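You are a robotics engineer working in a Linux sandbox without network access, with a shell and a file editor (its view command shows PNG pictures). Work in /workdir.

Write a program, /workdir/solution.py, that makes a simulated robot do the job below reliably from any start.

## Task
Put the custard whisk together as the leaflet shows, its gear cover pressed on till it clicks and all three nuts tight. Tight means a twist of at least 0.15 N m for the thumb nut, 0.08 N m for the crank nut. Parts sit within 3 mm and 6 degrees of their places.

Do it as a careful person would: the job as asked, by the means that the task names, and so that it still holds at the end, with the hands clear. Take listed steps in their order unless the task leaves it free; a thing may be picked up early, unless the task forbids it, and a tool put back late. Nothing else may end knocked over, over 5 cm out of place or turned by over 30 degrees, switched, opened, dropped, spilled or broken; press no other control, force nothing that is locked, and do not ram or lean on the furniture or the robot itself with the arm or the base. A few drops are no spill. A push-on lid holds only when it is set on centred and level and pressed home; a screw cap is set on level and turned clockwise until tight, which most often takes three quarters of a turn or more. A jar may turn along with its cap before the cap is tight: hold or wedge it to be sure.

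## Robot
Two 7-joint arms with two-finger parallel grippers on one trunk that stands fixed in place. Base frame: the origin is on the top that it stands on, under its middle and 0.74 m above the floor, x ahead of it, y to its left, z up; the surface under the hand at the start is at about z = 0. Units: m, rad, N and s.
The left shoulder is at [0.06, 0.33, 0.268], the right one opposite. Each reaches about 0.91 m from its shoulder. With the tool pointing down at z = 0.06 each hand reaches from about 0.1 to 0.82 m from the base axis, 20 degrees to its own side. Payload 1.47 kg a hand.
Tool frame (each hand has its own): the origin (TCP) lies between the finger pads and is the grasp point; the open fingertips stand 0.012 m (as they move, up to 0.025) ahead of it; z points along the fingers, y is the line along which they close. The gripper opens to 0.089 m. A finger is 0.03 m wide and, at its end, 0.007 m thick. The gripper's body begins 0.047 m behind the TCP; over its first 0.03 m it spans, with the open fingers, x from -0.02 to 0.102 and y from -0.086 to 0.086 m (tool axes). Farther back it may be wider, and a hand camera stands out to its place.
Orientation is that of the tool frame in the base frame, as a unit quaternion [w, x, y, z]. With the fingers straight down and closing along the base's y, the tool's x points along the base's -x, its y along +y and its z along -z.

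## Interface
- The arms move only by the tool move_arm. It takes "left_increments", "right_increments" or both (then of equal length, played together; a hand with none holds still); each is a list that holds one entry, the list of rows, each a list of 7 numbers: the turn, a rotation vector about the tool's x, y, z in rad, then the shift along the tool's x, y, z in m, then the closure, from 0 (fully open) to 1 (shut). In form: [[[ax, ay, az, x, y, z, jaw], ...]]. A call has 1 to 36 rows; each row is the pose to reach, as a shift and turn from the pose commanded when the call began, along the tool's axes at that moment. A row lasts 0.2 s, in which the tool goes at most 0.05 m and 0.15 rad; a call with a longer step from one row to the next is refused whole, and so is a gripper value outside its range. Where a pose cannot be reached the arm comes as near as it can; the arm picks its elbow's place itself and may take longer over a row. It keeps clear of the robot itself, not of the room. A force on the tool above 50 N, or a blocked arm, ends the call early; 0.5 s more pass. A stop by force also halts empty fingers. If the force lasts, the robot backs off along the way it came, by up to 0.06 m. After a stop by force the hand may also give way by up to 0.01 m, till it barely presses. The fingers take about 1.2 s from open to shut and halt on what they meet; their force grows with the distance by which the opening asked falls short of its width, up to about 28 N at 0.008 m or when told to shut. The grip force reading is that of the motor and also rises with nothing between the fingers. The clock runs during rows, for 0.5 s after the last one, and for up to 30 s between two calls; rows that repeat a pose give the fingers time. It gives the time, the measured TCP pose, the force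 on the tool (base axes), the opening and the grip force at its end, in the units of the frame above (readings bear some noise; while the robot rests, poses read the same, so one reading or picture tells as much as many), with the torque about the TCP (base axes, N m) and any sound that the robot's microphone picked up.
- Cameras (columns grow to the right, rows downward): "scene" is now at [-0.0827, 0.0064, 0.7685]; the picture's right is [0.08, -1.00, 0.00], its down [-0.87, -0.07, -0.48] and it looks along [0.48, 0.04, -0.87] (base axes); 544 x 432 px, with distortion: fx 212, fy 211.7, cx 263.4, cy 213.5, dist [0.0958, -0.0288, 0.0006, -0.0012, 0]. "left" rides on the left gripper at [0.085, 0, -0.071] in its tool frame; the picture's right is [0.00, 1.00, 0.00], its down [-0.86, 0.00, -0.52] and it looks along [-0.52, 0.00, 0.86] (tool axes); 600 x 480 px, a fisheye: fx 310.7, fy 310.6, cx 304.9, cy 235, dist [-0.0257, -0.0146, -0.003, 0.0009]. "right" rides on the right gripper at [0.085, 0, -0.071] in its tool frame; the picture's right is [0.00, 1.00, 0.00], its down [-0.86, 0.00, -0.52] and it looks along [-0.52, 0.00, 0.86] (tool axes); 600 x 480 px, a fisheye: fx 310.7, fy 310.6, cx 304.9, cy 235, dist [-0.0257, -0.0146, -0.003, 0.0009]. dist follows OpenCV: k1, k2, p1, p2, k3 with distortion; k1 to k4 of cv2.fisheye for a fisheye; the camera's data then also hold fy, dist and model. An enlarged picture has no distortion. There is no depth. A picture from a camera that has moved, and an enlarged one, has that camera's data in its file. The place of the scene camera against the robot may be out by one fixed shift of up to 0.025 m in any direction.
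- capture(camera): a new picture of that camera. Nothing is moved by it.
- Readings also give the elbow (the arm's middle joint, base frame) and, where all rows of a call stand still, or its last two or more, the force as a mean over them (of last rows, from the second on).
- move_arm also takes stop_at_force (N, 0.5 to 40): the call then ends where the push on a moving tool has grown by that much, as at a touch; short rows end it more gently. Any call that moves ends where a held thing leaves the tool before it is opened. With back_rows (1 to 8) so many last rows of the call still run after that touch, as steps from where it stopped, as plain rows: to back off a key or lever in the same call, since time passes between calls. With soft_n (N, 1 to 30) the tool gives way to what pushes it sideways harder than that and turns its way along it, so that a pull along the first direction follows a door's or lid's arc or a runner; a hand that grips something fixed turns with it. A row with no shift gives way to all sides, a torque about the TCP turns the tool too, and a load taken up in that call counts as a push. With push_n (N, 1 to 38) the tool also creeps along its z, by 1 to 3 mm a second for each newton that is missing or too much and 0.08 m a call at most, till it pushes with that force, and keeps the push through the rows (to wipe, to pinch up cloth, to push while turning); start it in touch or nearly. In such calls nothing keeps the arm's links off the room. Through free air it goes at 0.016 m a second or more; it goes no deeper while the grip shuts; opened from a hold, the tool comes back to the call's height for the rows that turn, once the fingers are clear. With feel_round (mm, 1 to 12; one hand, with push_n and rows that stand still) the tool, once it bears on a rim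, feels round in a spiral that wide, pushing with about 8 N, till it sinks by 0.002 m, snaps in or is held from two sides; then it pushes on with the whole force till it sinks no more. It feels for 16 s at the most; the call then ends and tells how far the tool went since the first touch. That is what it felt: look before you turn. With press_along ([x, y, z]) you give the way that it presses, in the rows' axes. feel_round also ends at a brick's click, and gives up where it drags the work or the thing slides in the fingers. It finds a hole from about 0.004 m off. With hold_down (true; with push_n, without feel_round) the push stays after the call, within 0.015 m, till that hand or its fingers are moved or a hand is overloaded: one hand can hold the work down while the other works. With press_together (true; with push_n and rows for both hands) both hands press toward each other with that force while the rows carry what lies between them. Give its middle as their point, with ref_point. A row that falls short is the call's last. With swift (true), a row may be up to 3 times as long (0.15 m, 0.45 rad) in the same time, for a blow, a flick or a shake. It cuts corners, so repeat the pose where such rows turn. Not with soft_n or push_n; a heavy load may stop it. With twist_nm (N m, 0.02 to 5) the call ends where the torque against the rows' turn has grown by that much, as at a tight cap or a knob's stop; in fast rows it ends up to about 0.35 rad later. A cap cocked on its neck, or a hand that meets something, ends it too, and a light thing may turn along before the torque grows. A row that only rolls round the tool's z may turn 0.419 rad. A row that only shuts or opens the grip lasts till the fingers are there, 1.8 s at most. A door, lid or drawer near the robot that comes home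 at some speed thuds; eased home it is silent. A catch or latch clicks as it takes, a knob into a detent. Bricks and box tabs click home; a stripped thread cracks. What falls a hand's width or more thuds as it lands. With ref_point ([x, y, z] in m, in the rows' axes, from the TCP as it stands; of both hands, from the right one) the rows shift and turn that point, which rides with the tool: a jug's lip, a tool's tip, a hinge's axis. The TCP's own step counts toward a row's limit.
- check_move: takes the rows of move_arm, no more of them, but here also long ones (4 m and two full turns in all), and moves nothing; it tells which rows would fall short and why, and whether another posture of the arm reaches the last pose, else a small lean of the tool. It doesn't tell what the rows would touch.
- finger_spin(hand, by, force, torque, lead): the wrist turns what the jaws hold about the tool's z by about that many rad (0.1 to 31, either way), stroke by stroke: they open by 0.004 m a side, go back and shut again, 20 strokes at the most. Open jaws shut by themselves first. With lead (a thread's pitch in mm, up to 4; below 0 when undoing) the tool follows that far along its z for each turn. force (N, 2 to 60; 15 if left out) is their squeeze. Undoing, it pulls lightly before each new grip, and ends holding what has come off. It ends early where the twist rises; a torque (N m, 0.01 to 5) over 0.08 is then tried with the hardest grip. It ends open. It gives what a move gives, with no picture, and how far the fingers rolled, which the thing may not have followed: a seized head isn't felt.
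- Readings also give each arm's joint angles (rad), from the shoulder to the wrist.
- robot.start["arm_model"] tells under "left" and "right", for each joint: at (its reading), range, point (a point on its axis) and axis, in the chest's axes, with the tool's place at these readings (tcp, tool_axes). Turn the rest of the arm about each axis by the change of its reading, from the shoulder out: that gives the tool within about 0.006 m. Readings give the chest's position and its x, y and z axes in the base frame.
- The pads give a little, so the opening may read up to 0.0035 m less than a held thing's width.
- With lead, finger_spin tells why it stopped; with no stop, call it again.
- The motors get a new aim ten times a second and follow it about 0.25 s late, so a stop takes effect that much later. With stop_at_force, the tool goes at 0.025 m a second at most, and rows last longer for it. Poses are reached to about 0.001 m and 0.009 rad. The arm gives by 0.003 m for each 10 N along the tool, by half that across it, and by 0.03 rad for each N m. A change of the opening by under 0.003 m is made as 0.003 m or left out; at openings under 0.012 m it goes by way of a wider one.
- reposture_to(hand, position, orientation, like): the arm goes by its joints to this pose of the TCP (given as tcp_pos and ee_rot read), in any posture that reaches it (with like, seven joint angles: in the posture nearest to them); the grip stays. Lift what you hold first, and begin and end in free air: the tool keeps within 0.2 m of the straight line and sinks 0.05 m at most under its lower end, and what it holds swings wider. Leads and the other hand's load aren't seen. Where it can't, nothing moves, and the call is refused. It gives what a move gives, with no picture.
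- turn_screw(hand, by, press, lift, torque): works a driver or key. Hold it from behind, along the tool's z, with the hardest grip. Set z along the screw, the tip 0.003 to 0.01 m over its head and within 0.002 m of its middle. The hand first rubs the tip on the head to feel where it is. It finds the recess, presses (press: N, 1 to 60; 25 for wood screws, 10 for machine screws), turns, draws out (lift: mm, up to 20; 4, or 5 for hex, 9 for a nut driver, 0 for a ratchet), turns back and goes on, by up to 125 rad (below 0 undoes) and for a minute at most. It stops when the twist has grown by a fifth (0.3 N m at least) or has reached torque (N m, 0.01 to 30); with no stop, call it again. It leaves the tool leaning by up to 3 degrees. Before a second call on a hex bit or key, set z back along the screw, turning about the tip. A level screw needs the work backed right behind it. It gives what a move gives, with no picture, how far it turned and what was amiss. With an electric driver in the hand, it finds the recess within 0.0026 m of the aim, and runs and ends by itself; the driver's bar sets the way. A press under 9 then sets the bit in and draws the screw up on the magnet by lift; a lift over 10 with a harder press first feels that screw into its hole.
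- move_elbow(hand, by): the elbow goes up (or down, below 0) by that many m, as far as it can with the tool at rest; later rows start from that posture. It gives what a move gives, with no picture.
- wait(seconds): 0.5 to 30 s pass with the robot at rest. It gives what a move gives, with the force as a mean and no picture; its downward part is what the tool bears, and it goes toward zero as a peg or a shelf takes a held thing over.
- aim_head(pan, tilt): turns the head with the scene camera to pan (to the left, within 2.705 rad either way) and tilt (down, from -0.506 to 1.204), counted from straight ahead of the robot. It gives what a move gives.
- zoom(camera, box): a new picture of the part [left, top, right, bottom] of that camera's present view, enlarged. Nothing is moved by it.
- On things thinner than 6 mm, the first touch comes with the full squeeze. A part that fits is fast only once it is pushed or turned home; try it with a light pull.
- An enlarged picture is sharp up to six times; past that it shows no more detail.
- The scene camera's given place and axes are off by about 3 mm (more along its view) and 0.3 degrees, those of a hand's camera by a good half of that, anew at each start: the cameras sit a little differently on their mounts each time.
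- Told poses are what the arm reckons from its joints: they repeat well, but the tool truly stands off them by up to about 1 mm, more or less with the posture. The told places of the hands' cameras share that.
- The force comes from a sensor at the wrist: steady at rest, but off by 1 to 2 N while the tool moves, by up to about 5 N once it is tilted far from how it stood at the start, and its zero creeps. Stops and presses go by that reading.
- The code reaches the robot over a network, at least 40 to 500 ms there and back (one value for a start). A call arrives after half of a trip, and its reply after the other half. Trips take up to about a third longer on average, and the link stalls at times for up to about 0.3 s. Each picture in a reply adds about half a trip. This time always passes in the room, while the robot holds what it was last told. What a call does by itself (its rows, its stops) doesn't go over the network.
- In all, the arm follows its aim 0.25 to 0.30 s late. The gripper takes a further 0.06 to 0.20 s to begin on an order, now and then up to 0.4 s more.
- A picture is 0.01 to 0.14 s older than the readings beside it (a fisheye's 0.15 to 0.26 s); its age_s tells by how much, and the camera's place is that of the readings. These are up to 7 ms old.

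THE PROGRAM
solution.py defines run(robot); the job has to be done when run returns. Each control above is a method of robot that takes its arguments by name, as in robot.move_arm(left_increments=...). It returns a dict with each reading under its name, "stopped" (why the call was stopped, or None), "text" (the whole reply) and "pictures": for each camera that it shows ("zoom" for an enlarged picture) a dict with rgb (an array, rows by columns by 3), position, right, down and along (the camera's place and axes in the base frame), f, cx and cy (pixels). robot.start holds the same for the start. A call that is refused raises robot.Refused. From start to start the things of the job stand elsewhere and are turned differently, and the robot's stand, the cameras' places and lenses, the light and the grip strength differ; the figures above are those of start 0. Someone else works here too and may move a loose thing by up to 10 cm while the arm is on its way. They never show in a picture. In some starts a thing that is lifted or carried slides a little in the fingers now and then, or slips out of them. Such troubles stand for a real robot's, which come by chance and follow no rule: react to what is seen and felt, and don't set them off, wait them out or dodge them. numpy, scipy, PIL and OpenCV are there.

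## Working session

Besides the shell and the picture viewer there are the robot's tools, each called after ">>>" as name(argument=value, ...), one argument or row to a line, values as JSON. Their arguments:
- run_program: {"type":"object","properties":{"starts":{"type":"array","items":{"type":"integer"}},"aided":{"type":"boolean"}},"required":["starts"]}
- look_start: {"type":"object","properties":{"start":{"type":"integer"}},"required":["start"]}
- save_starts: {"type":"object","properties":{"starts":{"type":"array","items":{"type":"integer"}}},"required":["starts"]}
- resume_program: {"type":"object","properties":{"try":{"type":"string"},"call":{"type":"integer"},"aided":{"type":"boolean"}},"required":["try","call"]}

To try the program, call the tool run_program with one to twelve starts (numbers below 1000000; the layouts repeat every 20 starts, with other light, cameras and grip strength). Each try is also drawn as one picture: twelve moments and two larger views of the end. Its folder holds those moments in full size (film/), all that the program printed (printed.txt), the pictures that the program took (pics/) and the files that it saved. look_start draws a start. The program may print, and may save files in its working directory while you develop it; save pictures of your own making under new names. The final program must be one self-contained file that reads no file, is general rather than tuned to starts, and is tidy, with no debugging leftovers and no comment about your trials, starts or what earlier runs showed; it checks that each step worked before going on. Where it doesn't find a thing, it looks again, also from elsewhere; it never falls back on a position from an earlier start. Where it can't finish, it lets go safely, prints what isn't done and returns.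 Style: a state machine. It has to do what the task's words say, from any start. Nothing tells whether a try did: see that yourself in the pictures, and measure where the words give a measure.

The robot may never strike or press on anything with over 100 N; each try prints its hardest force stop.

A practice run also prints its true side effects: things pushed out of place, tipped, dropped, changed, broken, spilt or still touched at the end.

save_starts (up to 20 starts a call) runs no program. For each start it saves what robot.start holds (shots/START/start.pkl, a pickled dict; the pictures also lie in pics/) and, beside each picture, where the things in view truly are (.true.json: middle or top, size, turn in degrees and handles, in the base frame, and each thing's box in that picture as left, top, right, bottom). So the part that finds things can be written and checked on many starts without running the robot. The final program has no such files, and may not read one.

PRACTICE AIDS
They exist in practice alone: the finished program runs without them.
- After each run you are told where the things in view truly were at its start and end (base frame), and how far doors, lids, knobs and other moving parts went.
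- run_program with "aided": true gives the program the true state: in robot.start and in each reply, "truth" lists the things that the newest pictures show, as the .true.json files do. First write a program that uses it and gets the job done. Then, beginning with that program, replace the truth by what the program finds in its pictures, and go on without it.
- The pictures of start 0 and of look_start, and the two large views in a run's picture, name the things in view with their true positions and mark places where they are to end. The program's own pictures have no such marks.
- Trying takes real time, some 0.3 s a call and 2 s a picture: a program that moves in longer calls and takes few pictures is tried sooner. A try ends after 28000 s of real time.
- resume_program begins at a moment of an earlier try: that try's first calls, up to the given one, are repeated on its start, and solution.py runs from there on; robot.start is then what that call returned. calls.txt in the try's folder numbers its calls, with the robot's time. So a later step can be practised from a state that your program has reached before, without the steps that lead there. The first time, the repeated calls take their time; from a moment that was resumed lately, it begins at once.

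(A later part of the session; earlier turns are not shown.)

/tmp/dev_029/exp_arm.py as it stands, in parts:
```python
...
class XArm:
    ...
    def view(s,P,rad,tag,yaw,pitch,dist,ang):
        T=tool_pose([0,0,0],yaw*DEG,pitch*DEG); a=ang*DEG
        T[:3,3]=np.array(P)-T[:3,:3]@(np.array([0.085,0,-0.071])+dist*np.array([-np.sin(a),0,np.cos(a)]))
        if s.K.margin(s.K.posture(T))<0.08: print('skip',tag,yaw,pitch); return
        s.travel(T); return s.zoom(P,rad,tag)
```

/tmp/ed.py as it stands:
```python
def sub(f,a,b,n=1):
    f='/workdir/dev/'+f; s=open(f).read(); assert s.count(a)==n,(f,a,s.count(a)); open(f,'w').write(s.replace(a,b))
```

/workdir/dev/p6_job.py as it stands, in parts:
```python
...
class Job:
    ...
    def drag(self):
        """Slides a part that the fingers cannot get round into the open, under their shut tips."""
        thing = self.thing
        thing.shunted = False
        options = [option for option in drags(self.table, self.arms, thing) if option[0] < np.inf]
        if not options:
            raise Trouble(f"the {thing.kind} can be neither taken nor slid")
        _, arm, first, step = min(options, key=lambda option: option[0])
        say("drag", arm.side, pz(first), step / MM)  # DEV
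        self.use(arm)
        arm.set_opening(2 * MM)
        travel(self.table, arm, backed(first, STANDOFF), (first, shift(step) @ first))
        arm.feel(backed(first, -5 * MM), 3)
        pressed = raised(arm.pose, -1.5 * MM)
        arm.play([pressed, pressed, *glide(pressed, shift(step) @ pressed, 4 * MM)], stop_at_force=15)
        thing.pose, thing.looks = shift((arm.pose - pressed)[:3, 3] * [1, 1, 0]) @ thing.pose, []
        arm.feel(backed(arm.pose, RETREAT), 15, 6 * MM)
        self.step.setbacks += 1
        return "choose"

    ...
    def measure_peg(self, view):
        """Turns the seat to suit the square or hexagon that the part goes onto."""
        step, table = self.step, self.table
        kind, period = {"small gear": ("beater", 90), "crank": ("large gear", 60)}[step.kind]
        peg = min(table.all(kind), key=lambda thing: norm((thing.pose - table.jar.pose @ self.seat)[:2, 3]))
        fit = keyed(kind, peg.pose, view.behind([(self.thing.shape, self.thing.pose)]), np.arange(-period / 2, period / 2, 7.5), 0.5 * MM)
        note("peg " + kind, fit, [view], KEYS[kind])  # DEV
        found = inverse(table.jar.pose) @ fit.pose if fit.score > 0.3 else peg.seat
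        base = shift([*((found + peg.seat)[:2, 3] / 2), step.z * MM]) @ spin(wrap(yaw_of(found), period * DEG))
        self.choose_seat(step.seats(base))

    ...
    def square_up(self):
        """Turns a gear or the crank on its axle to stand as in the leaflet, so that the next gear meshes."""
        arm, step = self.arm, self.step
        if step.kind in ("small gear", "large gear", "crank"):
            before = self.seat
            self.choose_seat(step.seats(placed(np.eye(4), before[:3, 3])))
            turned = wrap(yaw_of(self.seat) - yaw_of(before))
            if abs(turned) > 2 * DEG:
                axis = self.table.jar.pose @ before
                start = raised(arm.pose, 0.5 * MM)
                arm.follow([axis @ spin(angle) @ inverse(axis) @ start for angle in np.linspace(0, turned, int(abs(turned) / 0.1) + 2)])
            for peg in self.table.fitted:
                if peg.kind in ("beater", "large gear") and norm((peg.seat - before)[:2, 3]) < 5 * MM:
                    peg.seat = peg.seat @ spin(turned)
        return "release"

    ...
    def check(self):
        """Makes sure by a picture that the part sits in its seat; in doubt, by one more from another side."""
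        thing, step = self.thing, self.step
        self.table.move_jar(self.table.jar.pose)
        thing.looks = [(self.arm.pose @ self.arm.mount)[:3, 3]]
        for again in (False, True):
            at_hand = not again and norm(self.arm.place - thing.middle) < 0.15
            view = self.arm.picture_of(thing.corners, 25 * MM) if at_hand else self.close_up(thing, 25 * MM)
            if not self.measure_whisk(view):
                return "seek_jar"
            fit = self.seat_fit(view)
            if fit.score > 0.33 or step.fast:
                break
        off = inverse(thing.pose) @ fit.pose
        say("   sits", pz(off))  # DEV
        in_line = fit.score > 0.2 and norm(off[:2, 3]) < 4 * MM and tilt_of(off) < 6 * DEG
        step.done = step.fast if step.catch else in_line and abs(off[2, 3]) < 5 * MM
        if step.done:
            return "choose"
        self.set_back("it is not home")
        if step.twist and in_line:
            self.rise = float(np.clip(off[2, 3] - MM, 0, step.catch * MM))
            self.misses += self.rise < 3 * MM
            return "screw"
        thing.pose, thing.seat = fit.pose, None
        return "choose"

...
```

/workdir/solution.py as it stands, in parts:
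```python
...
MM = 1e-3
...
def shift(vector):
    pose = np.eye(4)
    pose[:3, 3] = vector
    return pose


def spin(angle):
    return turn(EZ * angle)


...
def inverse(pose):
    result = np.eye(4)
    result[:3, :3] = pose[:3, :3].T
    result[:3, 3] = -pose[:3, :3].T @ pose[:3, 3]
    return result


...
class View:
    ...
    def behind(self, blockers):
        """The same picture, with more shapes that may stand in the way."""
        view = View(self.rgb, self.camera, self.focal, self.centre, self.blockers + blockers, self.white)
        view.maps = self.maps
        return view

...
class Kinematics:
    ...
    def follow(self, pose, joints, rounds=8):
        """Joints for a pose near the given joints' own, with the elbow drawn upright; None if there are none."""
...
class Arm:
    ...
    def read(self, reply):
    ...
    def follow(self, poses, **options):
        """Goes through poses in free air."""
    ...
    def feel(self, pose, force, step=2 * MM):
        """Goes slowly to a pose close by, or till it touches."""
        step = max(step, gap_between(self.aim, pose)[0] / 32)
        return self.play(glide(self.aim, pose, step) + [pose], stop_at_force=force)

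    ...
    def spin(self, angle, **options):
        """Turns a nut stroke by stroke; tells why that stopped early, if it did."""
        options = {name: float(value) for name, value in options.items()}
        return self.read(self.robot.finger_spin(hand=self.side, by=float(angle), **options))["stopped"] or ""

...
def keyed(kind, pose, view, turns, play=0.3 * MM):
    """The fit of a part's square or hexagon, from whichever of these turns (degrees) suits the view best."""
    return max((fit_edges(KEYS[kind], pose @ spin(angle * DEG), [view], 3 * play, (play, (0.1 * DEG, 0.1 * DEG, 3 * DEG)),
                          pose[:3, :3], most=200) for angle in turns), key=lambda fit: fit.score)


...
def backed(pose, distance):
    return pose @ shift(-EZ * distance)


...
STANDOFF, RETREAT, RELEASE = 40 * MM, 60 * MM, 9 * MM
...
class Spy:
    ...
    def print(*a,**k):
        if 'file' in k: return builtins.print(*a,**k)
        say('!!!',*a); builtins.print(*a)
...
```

```bash
cd /workdir && python3 - <<'E'
exec(open('/tmp/ed.py').read())
sub('p6_job.py','''        thing.pose, thing.seat = fit.pose, None
        return "choose"''','''        thing.pose, thing.seat = fit.pose, None
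        return "look"''')
sub('p6_job.py','''        thing.pose, thing.looks = shift((arm.pose - pressed)[:3, 3] * [1, 1, 0]) @ thing.pose, []
        arm.feel(backed(arm.pose, RETREAT), 15, 6 * MM)
''','''        last = arm.pose
        thing.pose, thing.looks = shift((last - pressed)[:3, 3] * [1, 1, 0]) @ thing.pose, []
        for distance in (20 * MM, RETREAT):
            arm.feel(backed(last, distance), 15, 6 * MM)
''')
E
tools/final.sh; python3 -m pyflakes solution.py 2>&1 | head; awk 'length>132' solution.py | cut -c1-80; grep -n -i -E "trial|start [0-9]|debug|earlier run|open\(" solution.py; sed -n '/def picks/,/def approach/p' solution.py; tail -c 300 solution.py
```

```text
2402 solution.py
python3.13: No module named pyflakes
        fit = keyed(kind, peg.pose, view.behind([(self.thing.shape, self.thing.p
                arm.follow([axis @ spin(angle) @ inverse(axis) @ start for angle
    def picks(self):
        """Yields the purposes for which the part can be taken, the best first, each with its arm and grasp.

        A part that cannot be mounted as it lies is laid down better, gently or else roughly; at worst, or where
        the arms keep failing to get at it, it is merely moved."""
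        def mounting(arm, grasp):
            return min((cost for cost, _, _ in self.mountings(arm, grasp.grip, grasp.width, self.step.seats())), default=np.inf)

        def laying(all_tilts, rough):
            return lambda arm, grasp: plan_put_down(table, arm, thing, grasp.grip, grasp.width + RELEASE,
                                                    [(tilts, rough) for tilts in all_tilts], spots[arm])[0]

        table, thing = self.table, self.thing
        spots = {arm: free_spots(table, thing, arm) for arm in self.arms}
        purposes = [("mount", aims(thing, True), mounting)] if thing.kind == self.step.kind else []
        purposes += [("lay", aims(thing, False), laying(better_tilts(thing), rough)) for rough in (False, True)]
        baulked = sum(norm(pose[:3, 3] - thing.middle) < 0.12 for arm in self.arms for pose in arm.refused) > 3
        if not thing.shunted:
            purposes.insert(0 if baulked else 3, ("move", [*aims(thing, False), *bulk_aims(thing)], laying([AS_IT_IS], True)))
        for purpose, candidates, sequel in purposes:
            best = best_pick(table, self.arms, thing, candidates, sequel)
            if best:
                yield purpose, *best

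    def plan(self):
        """Chooses how to take the part; if there is no way, a neighbour is to be moved first, or the part slid."""
        thing, wanted = self.thing, self.thing.kind == self.step.kind
        for self.purpose, arm, self.grasp in self.picks():
            self.use(arm)
            return "approach"
        for arm in self.arms:
            arm.refused.clear()
        neighbours = [other for other in self.table.loose(*KINDS) if other is not thing
                      and norm(other.middle - thing.middle) < other.shape.radius + thing.shape.radius + 50 * MM]
        if len(thing.looks) < 2:
            self.set_back(f"the {thing.kind} cannot be taken as it lies", 0.5)
            return "choose"
        if not wanted or not neighbours:
            return "drag"
        self.thing = min(neighbours, key=lambda other: len(other.looks) * 20 * MM
                         + other.shape.distance(apply(inverse(other.pose), thing.corners)))
        self.set_back(f"the {self.thing.kind} is in the way")
        return "look"

    def drag(self):
        """Slides a part that the fingers cannot get round into the open, under their shut tips."""
        thing = self.thing
        thing.shunted = False
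        options = [option for option in drags(self.table, self.arms, thing) if option[0] < np.inf]
        if not options:
            raise Trouble(f"the {thing.kind} can be neither taken nor slid")
        _, arm, first, step = min(options, key=lambda option: option[0])
        self.use(arm)
        arm.set_opening(2 * MM)
        travel(self.table, arm, backed(first, STANDOFF), (first, shift(step) @ first))
        arm.feel(backed(first, -5 * MM), 3)
        pressed = raised(arm.pose, -1.5 * MM)
        arm.play([pressed, pressed, *glide(pressed, shift(step) @ pressed, 4 * MM)], stop_at_force=15)
        last = arm.pose
        thing.pose, thing.looks = shift((last - pressed)[:3, 3] * [1, 1, 0]) @ thing.pose, []
        for distance in (20 * MM, RETREAT):
            arm.feel(backed(last, distance), 15, 6 * MM)
        self.step.setbacks += 1
        return "choose"

    def approach(self):
both hands clear."""
        for arm in self.arms:
            self.park(arm)

    def report(self):
        missing = [step.kind for step in self.steps if not step.done]
        print("Not done: " + ", ".join(missing) if missing else "The whisk is together.")


def run(robot):
    Job(robot).run()
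```

```bash
cd /workdir && python3 - <<'E'
exec(open('/tmp/ed.py').read())
sub('p6_job.py','''        fit = keyed(kind, peg.pose, view.behind([(self.thing.shape, self.thing.pose)]), np.arange(-period / 2, period / 2, 7.5), 0.5 * MM)
''','''        view = view.behind([(self.thing.shape, self.thing.pose)])
        fit = keyed(kind, peg.pose, view, np.arange(-period / 2, period / 2, 7.5), 0.5 * MM)
''')
sub('p6_job.py','''                arm.follow([axis @ spin(angle) @ inverse(axis) @ start for angle in np.linspace(0, turned, int(abs(turned) / 0.1) + 2)])
''','''                angles = np.linspace(0, turned, int(abs(turned) / 0.1) + 2)
                arm.follow([axis @ spin(angle) @ inverse(axis) @ start for angle in angles])
''')
E
tools/final.sh; python3 - <<'E'
import ast,re,collections
src=open('/workdir/solution.py').read(); t=ast.parse(src); words=collections.Counter(re.findall(r'[A-Za-z_]\w*',src))
defs=[n.name for n in ast.walk(t) if isinstance(n,(ast.FunctionDef,ast.ClassDef))]+[x.id for n in t.body if isinstance(n,ast.Assign) for tg in n.targets for x in ast.walk(tg) if isinstance(x,ast.Name)]
print('used once:',[d for d in defs if words[d]<2])
import builtins
stored={n.id for n in ast.walk(t) if isinstance(n,ast.Name) and isinstance(n.ctx,ast.Store)}|set(defs)|{a.arg for n in ast.walk(t) if isinstance(n,ast.arguments) for a in n.args+n.kwonlyargs+[x for x in (n.vararg,n.kwarg) if x]}|{(a.asname or a.name) for n in ast.walk(t) if isinstance(n,(ast.Import,ast.ImportFrom)) for a in n.names}|{n.name for n in ast.walk(t) if isinstance(n,ast.ExceptHandler)}
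print('undefined:',{n.id for n in ast.walk(t) if isinstance(n,ast.Name) and n.id not in stored and not hasattr(builtins,n.id)})
print('triple blank lines:',len(re.findall(r'\n\n\n\n',src)))
E
cp solution.py /tmp/final_A.py
```

```text
2404 solution.py
used once: []
undefined: set()
triple blank lines: 0
```

>>> run_program(
  starts=[200,201,202,203,204,205,206,207],
)

```text
start 200: the program ran to its end; ended at 1406 s after 374 calls; force stops 0; side effects: none; picture: runs/034_start200/film.png
truly, at the start (base frame, m): whisk jar middle [0.262, 0.065, 0.053], turned -32.0 degrees; whisk bridge middle [0.472, 0.322, 0.039], turned -4.0 degrees; beater middle [0.323, 0.432, 0.025], turned -105.0 degrees; small gear middle [0.245, -0.097, 0.012], turned 98.0 degrees; beater middle [0.268, 0.34, 0.061], turned 90.0 degrees; small gear middle [0.271, -0.207, 0.016], turned 109.0 degrees; large gear middle [0.286, -0.401, 0.023], turned -80.0 degrees; crank middle [0.138, -0.163, 0.027], turned -131.0 degrees; thumb nut middle [0.199, 0.488, 0.009], turned -151.0 degrees; thumb nut middle [0.39, 0.425, 0.019], turned 30.0 degrees; gear cover middle [0.4, -0.224, 0.023], turned 12.0 degrees; crank nut middle [0.48, -0.315, 0.008], turned 86.0 degrees; whisk leaflet middle [0.563, 0.05, 0.133], turned -90.0 degrees; gear board middle [0.298, -0.234, 0.005], turned -76.0 degrees; beater board middle [0.318, 0.325, 0.014], turned -90.0 degrees
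truly, at the end (base frame, m): whisk jar middle [0.254, 0.072, 0.053], turned -40.0 degrees; whisk bridge middle [0.254, 0.072, 0.113], turned -40.0 degrees; beater middle [0.226, 0.096, 0.061], turned -135.0 degrees; small gear middle [0.226, 0.096, 0.102], turned -40.0 degrees; beater middle [0.283, 0.048, 0.061], turned 50.0 degrees; small gear middle [0.284, 0.048, 0.102], turned -130.0 degrees; large gear middle [0.254, 0.071, 0.114], turned 20.0 degrees; crank middle [0.235, 0.088, 0.138], turned 139.0 degrees; thumb nut middle [0.322, 0.016, 0.101], turned 85.0 degrees; thumb nut middle [0.186, 0.129, 0.101], turned 122.0 degrees; gear cover middle [0.254, 0.072, 0.105], turned 140.0 degrees; crank nut middle [0.254, 0.072, 0.14], turned -47.0 degrees; gear board middle [0.298, -0.234, 0.005], turned -76.0 degrees; beater board middle [0.318, 0.325, 0.014], turned -90.0 degrees
The whisk is together.

start 201: the program ran to its end; ended at 1375 s after 430 calls; force stops 0; side effects: none; picture: runs/034_start201/film.png
truly, at the start (base frame, m): whisk jar middle [0.239, 0.089, 0.053], turned 12.0 degrees; whisk bridge middle [0.397, 0.476, 0.04], turned -9.0 degrees; beater middle [0.188, 0.239, 0.051], turned 164.0 degrees; small gear middle [0.08, -0.068, 0.006], turned 165.0 degrees; beater middle [0.231, 0.382, 0.061], turned 126.0 degrees; small gear middle [0.218, -0.124, 0.016], turned 96.0 degrees; large gear middle [0.341, -0.304, 0.028], turned -160.0 degrees; crank middle [0.303, -0.37, 0.02], turned -11.0 degrees; thumb nut middle [0.155, 0.473, 0.019], turned 96.0 degrees; thumb nut middle [0.205, 0.564, 0.009], turned 91.0 degrees; gear cover middle [0.328, -0.137, 0.023], turned 143.0 degrees; crank nut middle [0.409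, -0.248, 0.008], turned 63.0 degrees; whisk leaflet middle [0.531, 0.097, 0.133], turned -89.0 degrees; beater board middle [0.265, 0.396, 0.014], turned -89.0 degrees; gear board middle [0.268, -0.175, 0.005], turned -90.0 degrees
truly, at the end (base frame, m): whisk jar middle [0.238, 0.091, 0.053], turned 12.0 degrees; whisk bridge middle [0.238, 0.09, 0.113], turned -168.0 degrees; beater middle [0.275, 0.098, 0.061], turned -170.0 degrees; beater middle [0.202, 0.083, 0.061], turned 102.0 degrees; small gear middle [0.202, 0.083, 0.102], turned -78.0 degrees; large gear middle [0.238, 0.09, 0.114], turned -47.0 degrees; crank middle [0.213, 0.085, 0.138], turned -168.0 degrees; thumb nut middle [0.152, 0.073, 0.101], turned -138.0 degrees; thumb nut middle [0.324, 0.108, 0.101], turned 166.0 degrees; gear cover middle [0.238, 0.09, 0.105], turned -169.0 degrees; crank nut middle [0.238, 0.09, 0.14], turned -126.0 degrees; beater board middle [0.265, 0.396, 0.014], turned -89.0 degrees; gear board middle [0.268, -0.175, 0.005], turned -90.0 degrees
beater: the beater is not where it was
beater: the left arm did not get where it was sent (stopped in row 7 (left hand): the held thing left the tool; the commanded pose is now the measured one)
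beater: the beater is not where it was
The whisk is together.

start 202: the program ran to its end; ended at 1218 s after 346 calls; force stops 0; side effects: none; picture: runs/034_start202/film.png
truly, at the start (base frame, m): whisk jar middle [0.369, 0.054, 0.053], turned 90.0 degrees; whisk bridge middle [0.476, 0.401, 0.041], turned -145.0 degrees; beater middle [0.229, 0.266, 0.051], turned 136.0 degrees; small gear middle [0.286, -0.299, 0.016], turned -91.0 degrees; beater middle [0.315, 0.354, 0.061], turned 91.0 degrees; small gear middle [0.355, -0.259, 0.016], turned -35.0 degrees; large gear middle [0.524, -0.24, 0.018], turned -3.0 degrees; crank middle [0.369, -0.422, 0.02], turned -178.0 degrees; thumb nut middle [0.226, 0.385, 0.009], turned -19.0 degrees; thumb nut middle [0.256, 0.055, 0.009], turned 112.0 degrees; gear cover middle [0.234, -0.147, 0.022], turned -127.0 degrees; crank nut middle [0.459, -0.294, 0.018], turned -13.0 degrees; gear board middle [0.361, -0.226, 0.005], turned -89.0 degrees; whisk leaflet middle [0.615, 0.055, 0.133], turned -92.0 degrees
truly, at the end (base frame, m): whisk jar middle [0.368, 0.053, 0.053], turned 90.0 degrees; whisk bridge middle [0.369, 0.053, 0.113], turned 90.0 degrees; beater middle [0.368, 0.015, 0.061], turned 84.0 degrees; small gear middle [0.368, 0.091, 0.102], turned -90.0 degrees; beater middle [0.368, 0.091, 0.061], turned 86.0 degrees; small gear middle [0.368, 0.015, 0.102], turned 0.0 degrees; large gear middle [0.369, 0.053, 0.114], turned -30.0 degrees; crank middle [0.369, 0.027, 0.138], turned -90.0 degrees; thumb nut middle [0.368, -0.035, 0.101], turned -156.0 degrees; thumb nut middle [0.368, 0.141, 0.101], turned -10.0 degrees; gear cover middle [0.369, 0.053, 0.105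], turned 91.0 degrees; crank nut middle [0.369, 0.053, 0.14], turned 99.0 degrees; beater board middle [0.365, 0.34, 0.014], turned -89.0 degrees; gear board middle [0.361, -0.226, 0.005], turned -89.0 degrees
large gear: the large gear does not lie as it did
large gear: the large gear is not where it was
The whisk is together.

start 203: the program ran to its end; ended at 1177 s after 317 calls; force stops 0; side effects: none; picture: runs/034_start203/film.png
truly, at the start (base frame, m): whisk jar middle [0.331, 0.096, 0.053], turned 120.0 degrees; whisk bridge middle [0.29, 0.558, 0.031], turned -178.0 degrees; beater middle [0.483, 0.229, 0.051], turned 100.0 degrees; small gear middle [0.384, -0.405, 0.006], turned -12.0 degrees; beater middle [0.421, 0.346, 0.025], turned 179.0 degrees; small gear middle [0.354, -0.148, 0.016], turned -96.0 degrees; large gear middle [0.363, -0.248, 0.028], turned 65.0 degrees; crank middle [0.243, -0.08, 0.03], turned 44.0 degrees; thumb nut middle [0.36, 0.485, 0.019], turned 45.0 degrees; thumb nut middle [0.346, 0.291, 0.019], turned -87.0 degrees; gear cover middle [0.449, -0.117, 0.023], turned -84.0 degrees; crank nut middle [0.48, -0.224, 0.018], turned -125.0 degrees; gear board middle [0.368, -0.175, 0.005], turned -90.0 degrees; whisk leaflet middle [0.621, 0.121, 0.133], turned -91.0 degrees; beater board middle [0.368, 0.375, 0.014], turned -90.0 degrees
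truly, at the end (base frame, m): whisk jar middle [0.331, 0.097, 0.053], turned 120.0 degrees; whisk bridge middle [0.331, 0.097, 0.113], turned 121.0 degrees; beater middle [0.35, 0.065, 0.061], turned 30.0 degrees; small gear middle [0.312, 0.129, 0.102], turned 120.0 degrees; beater middle [0.312, 0.129, 0.061], turned -155.0 degrees; small gear middle [0.35, 0.064, 0.102], turned 30.0 degrees; large gear middle [0.331, 0.097, 0.114], turned 121.0 degrees; crank middle [0.318, 0.119, 0.138], turned 121.0 degrees; thumb nut middle [0.375, 0.021, 0.101], turned -37.0 degrees; thumb nut middle [0.286, 0.173, 0.101], turned -178.0 degrees; gear cover middle [0.331, 0.097, 0.105], turned -59.0 degrees; crank nut middle [0.331, 0.097, 0.14], turned -16.0 degrees; beater board middle [0.368, 0.375, 0.014], turned -90.0 degrees; gear board middle [0.368, -0.175, 0.005], turned -90.0 degrees
The whisk is together.

start 204: the program ran to its end; ended at 1371 s after 412 calls; force stops 0; side effects: none; picture: runs/034_start204/film.png
truly, at the start (base frame, m): whisk jar middle [0.409, 0.104, 0.053], turned -103.0 degrees; whisk bridge middle [0.22, 0.496, 0.039], turned 74.0 degrees; beater middle [0.222, 0.171, 0.051], turned 108.0 degrees; small gear middle [0.537, -0.177, 0.006], turned -103.0 degrees; beater middle [0.347, 0.375, 0.025], turned 28.0 degrees; small gear middle [0.343, -0.185, 0.016], turned -95.0 degrees; large gear middle [0.386, -0.077, 0.028], turned 153.0 degrees; crank middle [0.41, -0.348, 0.02], turned 102.0 degrees; thumb nut middle [0.508, 0.35, 0.009], turned -103.0 degrees; thumb nut middle [0.451, 0.311, 0.019], turned -99.0 degrees; gear cover middle [0.194, -0.103, 0.013], turned 97.0 degrees; crank nut middle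 [0.199, 0.005, 0.008], turned -154.0 degrees; beater board middle [0.347, 0.386, 0.014], turned -94.0 degrees; whisk leaflet middle [0.624, 0.127, 0.133], turned -90.0 degrees; gear board middle [0.368, -0.175, 0.005], turned -90.0 degrees; strainer disc middle [0.51, 0.315, 0.68], turned 90.0 degrees
truly, at the end (base frame, m): whisk jar middle [0.407, 0.102, 0.053], turned -104.0 degrees; whisk bridge middle [0.408, 0.102, 0.113], turned 76.0 degrees; beater middle [0.398, 0.065, 0.061], turned 165.0 degrees; small gear middle [0.417, 0.137, 0.102], turned -14.0 degrees; beater middle [0.417, 0.138, 0.061], turned -8.0 degrees; small gear middle [0.399, 0.064, 0.102], turned -15.0 degrees; large gear middle [0.407, 0.102, 0.114], turned -44.0 degrees; crank middle [0.401, 0.077, 0.138], turned -104.0 degrees; thumb nut middle [0.429, 0.187, 0.101], turned -40.0 degrees; thumb nut middle [0.386, 0.017, 0.101], turned -63.0 degrees; gear cover middle [0.408, 0.102, 0.105], turned -104.0 degrees; crank nut middle [0.408, 0.102, 0.14], turned -159.0 degrees; beater board middle [0.347, 0.386, 0.014], turned -94.0 degrees; gear board middle [0.368, -0.175, 0.005], turned -90.0 degrees
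The whisk is together.

start 205: the program ran to its end; ended at 1318 s after 341 calls; force stops 0; side effects: none; picture: runs/034_start205/film.png
truly, at the start (base frame, m): whisk jar middle [0.371, 0.205, 0.053], turned -90.0 degrees; whisk bridge middle [0.468, 0.507, 0.04], turned -20.0 degrees; beater middle [0.237, 0.374, 0.025], turned 36.0 degrees; small gear middle [0.492, -0.192, 0.015], turned -36.0 degrees; beater middle [0.307, 0.412, 0.025], turned 60.0 degrees; small gear middle [0.318, -0.133, 0.016], turned 17.0 degrees; large gear middle [0.219, 0.11, 0.018], turned -163.0 degrees; crank middle [0.225, 0.003, 0.026], turned -168.0 degrees; thumb nut middle [0.222, 0.586, 0.019], turned -42.0 degrees; thumb nut middle [0.486, 0.261, 0.009], turned 24.0 degrees; gear cover middle [0.431, -0.057, 0.023], turned -102.0 degrees; crank nut middle [0.397, -0.171, 0.018], turned 72.0 degrees; gear board middle [0.368, -0.075, 0.005], turned -90.0 degrees; beater board middle [0.334, 0.468, 0.014], turned -86.0 degrees; whisk leaflet middle [0.622, 0.179, 0.133], turned -90.0 degrees
truly, at the end (base frame, m): whisk jar middle [0.36, 0.211, 0.053], turned -97.0 degrees; whisk bridge middle [0.36, 0.211, 0.113], turned 83.0 degrees; beater middle [0.355, 0.173, 0.061], turned -96.0 degrees; small gear middle [0.365, 0.247, 0.102], turned 82.0 degrees; beater middle [0.365, 0.248, 0.061], turned 169.0 degrees; large gear middle [0.36, 0.21, 0.114], turned 83.0 degrees; crank middle [0.357, 0.184, 0.138], turned -97.0 degrees; thumb nut middle [0.372, 0.298, 0.101], turned 18.0 degrees; thumb nut middle [0.349, 0.123, 0.101], turned 15.0 degrees; gear cover middle [0.36, 0.211, 0.105], turned -97.0 degrees; crank nut middle [0.36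, 0.211, 0.14], turned 130.0 degrees; beater board middle [0.334, 0.468, 0.014], turned -86.0 degrees
The whisk is together.

start 206: the program ran to its end; ended at 1177 s after 330 calls; force stops 0; side effects: none; picture: runs/034_start206/film.png
truly, at the start (base frame, m): whisk jar middle [0.332, -0.007, 0.053], turned 97.0 degrees; whisk bridge middle [0.426, 0.42, 0.041], turned 7.0 degrees; beater middle [0.212, 0.38, 0.019], turned -19.0 degrees; small gear middle [0.427, -0.372, 0.016], turned -21.0 degrees; beater middle [0.367, 0.294, 0.025], turned 105.0 degrees; small gear middle [0.31, -0.246, 0.016], turned 45.0 degrees; large gear middle [0.431, -0.44, 0.018], turned 156.0 degrees; crank middle [0.388, -0.179, 0.03], turned 87.0 degrees; thumb nut middle [0.301, 0.196, 0.019], turned -22.0 degrees; thumb nut middle [0.237, 0.445, 0.009], turned -37.0 degrees; gear cover middle [0.189, -0.226, 0.018], turned -103.0 degrees; crank nut middle [0.309, -0.355, 0.018], turned 169.0 degrees; gear board middle [0.351, -0.276, 0.005], turned -89.0 degrees; whisk leaflet middle [0.626, 0.059, 0.133], turned -91.0 degrees; beater board middle [0.352, 0.295, 0.014], turned -82.0 degrees
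truly, at the end (base frame, m): whisk jar middle [0.332, -0.006, 0.053], turned 97.0 degrees; whisk bridge middle [0.333, -0.006, 0.113], turned -83.0 degrees; beater middle [0.337, -0.044, 0.061], turned -168.0 degrees; small gear middle [0.329, 0.031, 0.102], turned -175.0 degrees; beater middle [0.328, 0.031, 0.061], turned -175.0 degrees; small gear middle [0.337, -0.044, 0.102], turned 98.0 degrees; large gear middle [0.333, -0.007, 0.114], turned -23.0 degrees; crank middle [0.336, -0.032, 0.138], turned -83.0 degrees; thumb nut middle [0.343, -0.094, 0.101], turned -110.0 degrees; thumb nut middle [0.322, 0.081, 0.101], turned -25.0 degrees; gear cover middle [0.333, -0.006, 0.105], turned 97.0 degrees; crank nut middle [0.333, -0.006, 0.14], turned -58.0 degrees; gear board middle [0.351, -0.276, 0.005], turned -89.0 degrees; beater board middle [0.352, 0.295, 0.014], turned -82.0 degrees
The whisk is together.

start 207: the program ran to its end; ended at 1232 s after 310 calls; force stops 0; side effects: none; picture: runs/034_start207/film.png
truly, at the start (base frame, m): whisk jar middle [0.323, 0.048, 0.053], turned 12.0 degrees; whisk bridge middle [0.303, 0.499, 0.031], turned -2.0 degrees; beater middle [0.243, 0.252, 0.025], turned -142.0 degrees; small gear middle [0.277, -0.362, 0.012], turned -104.0 degrees; beater middle [0.358, 0.374, 0.025], turned -36.0 degrees; small gear middle [0.349, -0.2, 0.016], turned -1.0 degrees; large gear middle [0.253, -0.155, 0.026], turned -16.0 degrees; crank middle [0.438, -0.293, 0.03], turned 92.0 degrees; thumb nut middle [0.341, 0.199, 0.019], turned 147.0 degrees; thumb nut middle [0.487, 0.142, 0.009], turned -7.0 degrees; gear cover middle [0.445, -0.156, 0.023], turned -90.0 degrees; crank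 nut middle [0.365, -0.135, 0.018], turned 56.0 degrees; gear board middle [0.38, -0.216, 0.005], turned -90.0 degrees; whisk leaflet middle [0.613, 0.05, 0.133], turned -90.0 degrees; beater board middle [0.331, 0.333, 0.014], turned -91.0 degrees
truly, at the end (base frame, m): whisk jar middle [0.323, 0.049, 0.053], turned 12.0 degrees; whisk bridge middle [0.324, 0.048, 0.113], turned -168.0 degrees; beater middle [0.36, 0.057, 0.061], turned 97.0 degrees; small gear middle [0.36, 0.056, 0.102], turned -168.0 degrees; beater middle [0.287, 0.041, 0.061], turned -162.0 degrees; small gear middle [0.287, 0.04, 0.102], turned -77.0 degrees; large gear middle [0.323, 0.048, 0.114], turned -109.0 degrees; crank middle [0.298, 0.044, 0.138], turned -169.0 degrees; thumb nut middle [0.237, 0.03, 0.101], turned -47.0 degrees; thumb nut middle [0.409, 0.067, 0.101], turned 54.0 degrees; gear cover middle [0.324, 0.048, 0.105], turned -168.0 degrees; crank nut middle [0.324, 0.048, 0.14], turned 48.0 degrees; beater board middle [0.331, 0.333, 0.014], turned -91.0 degrees; gear board middle [0.38, -0.216, 0.005], turned -90.0 degrees
cover: the right arm did not get where it was sent (None)
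The whisk is together.
```

```bash
cd /workdir; cmp solution.py /tmp/final_A.py && echo same; for s in 201 205; do ls runs/034_start$s runs/034_start$s/film; ls runs/034_start$s/pics | grep -c png; ls runs/034_start$s/pics | grep png | tail -24 | tr '\n' ' '; echo; done
```

```text
same
runs/034_start201:
calls.txt
film
film.png
pics
printed.txt
solution.py

runs/034_start201/film:
00_0s.png
01_22s.png
02_118s.png
03_163s.png
04_217s.png
05_271s.png
06_354s.png
07_481s.png
08_642s.png
09_856s.png
10_1123s.png
11_1375s.png
105
352_zoom.png 358_zoom.png 361_zoom.png 369_zoom.png 372_zoom.png 378_zoom.png 381_zoom.png 386_zoom.png 393_zoom.png 396_zoom.png 403_zoom.png 406_zoom.png 410_zoom.png 418_zoom.png 426_zoom.png 429_zoom.png 436_zoom.png 439_zoom.png 445_zoom.png 448_zoom.png 451_zoom.png 459_zoom.png 462_zoom.png 474_zoom.png 
runs/034_start205:
calls.txt
film
film.png
pics
printed.txt
solution.py

runs/034_start205/film:
00_0s.png
01_22s.png
02_77s.png
03_121s.png
04_169s.png
05_238s.png
06_313s.png
07_459s.png
08_616s.png
09_843s.png
10_1046s.png
11_1318s.png
83
259_zoom.png 262_zoom.png 266_zoom.png 272_zoom.png 278_zoom.png 281_zoom.png 290_zoom.png 293_zoom.png 299_zoom.png 304_zoom.png 308_zoom.png 315_zoom.png 318_zoom.png 324_zoom.png 327_zoom.png 334_zoom.png 341_zoom.png 344_zoom.png 349_zoom.png 356_zoom.png 359_zoom.png 366_zoom.png 369_zoom.png 382_zoom.png 
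```

View /workdir/runs/034_start205/film.png

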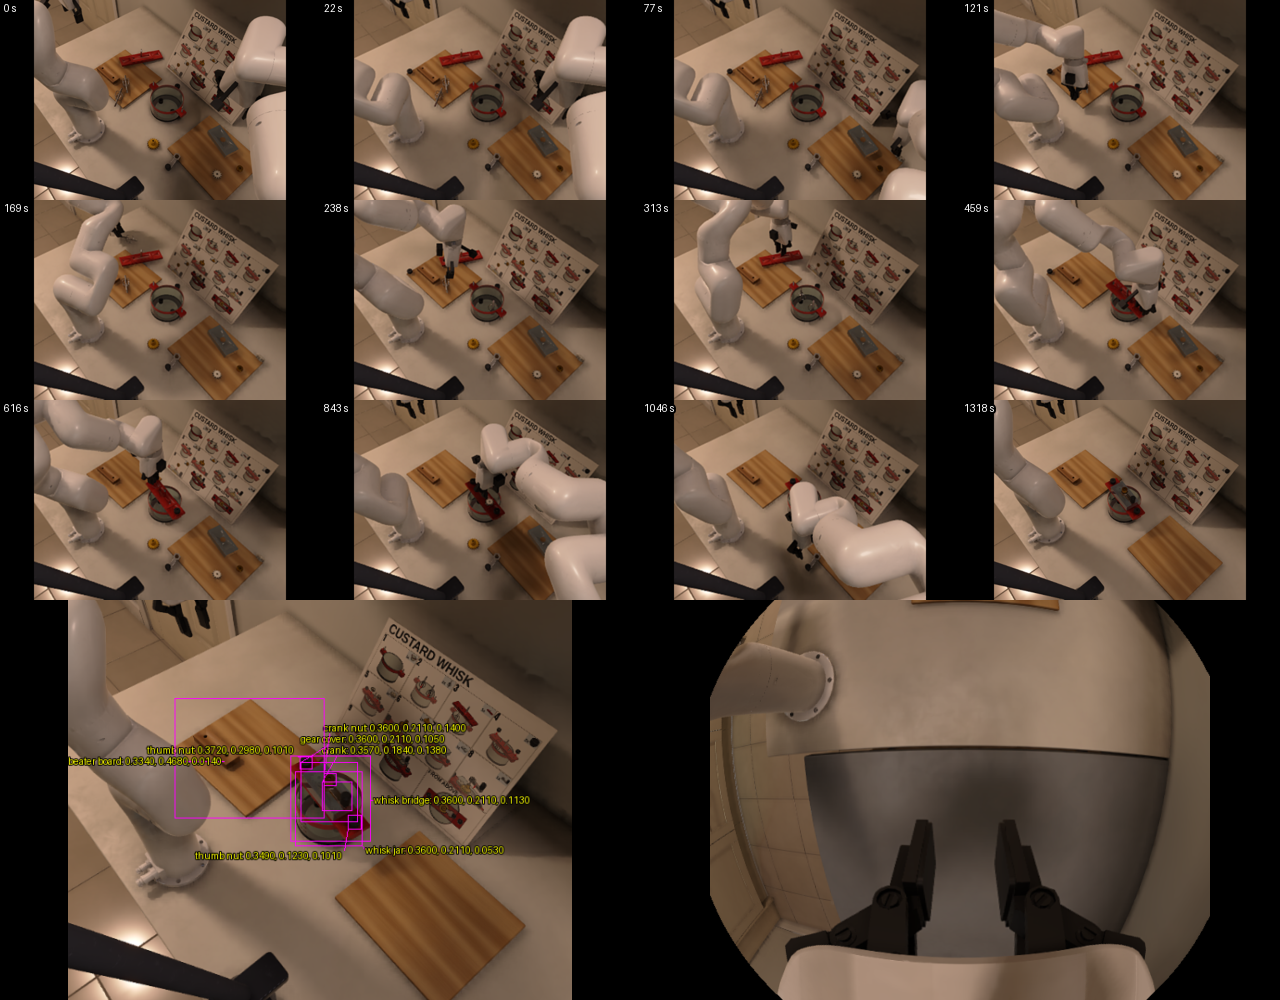

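```bash
cd /workdir && python3 - <<'E'
import cv2,numpy as np
rows=[]
for s,ns in ((201,(386,393,403,406,410,439)),(205,(299,304,315,318,324,349))):
    rows.append(np.hstack([cv2.putText(cv2.resize((255*(cv2.imread(f'runs/034_start{s}/pics/{n}_zoom.png')/255.)**0.7).astype(np.uint8),(300,300),interpolation=cv2.INTER_AREA),f'{s}/{n}',(4,18),0,0.6,(0,255,255),2) for n in ns]))
cv2.imwrite('v/a.png',np.vstack(rows))
E
```

```text
(no output)
```

View /workdir/v/a.png

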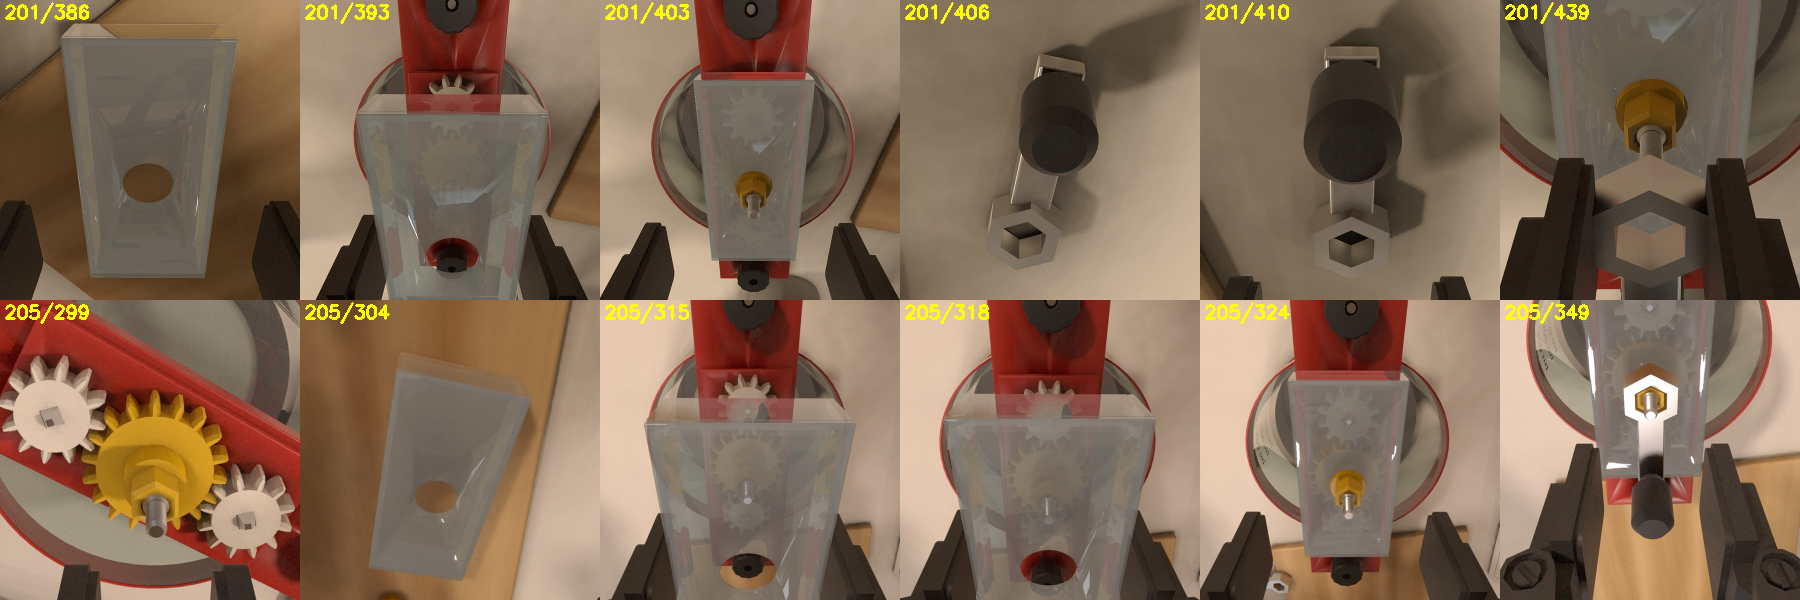

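```bash
cd /workdir && python3 - <<'E'
import cv2,numpy as np
cv2.imwrite('v/a.png',np.hstack([cv2.putText(cv2.resize((255*(cv2.imread(f'runs/034_start201/pics/{n}_zoom.png')/255.)**0.7).astype(np.uint8),(380,380),interpolation=cv2.INTER_AREA),f'201/{n}',(4,18),0,0.6,(0,255,255),2) for n in (369,372,378,474)]))
E
```

```text
(no output)
```

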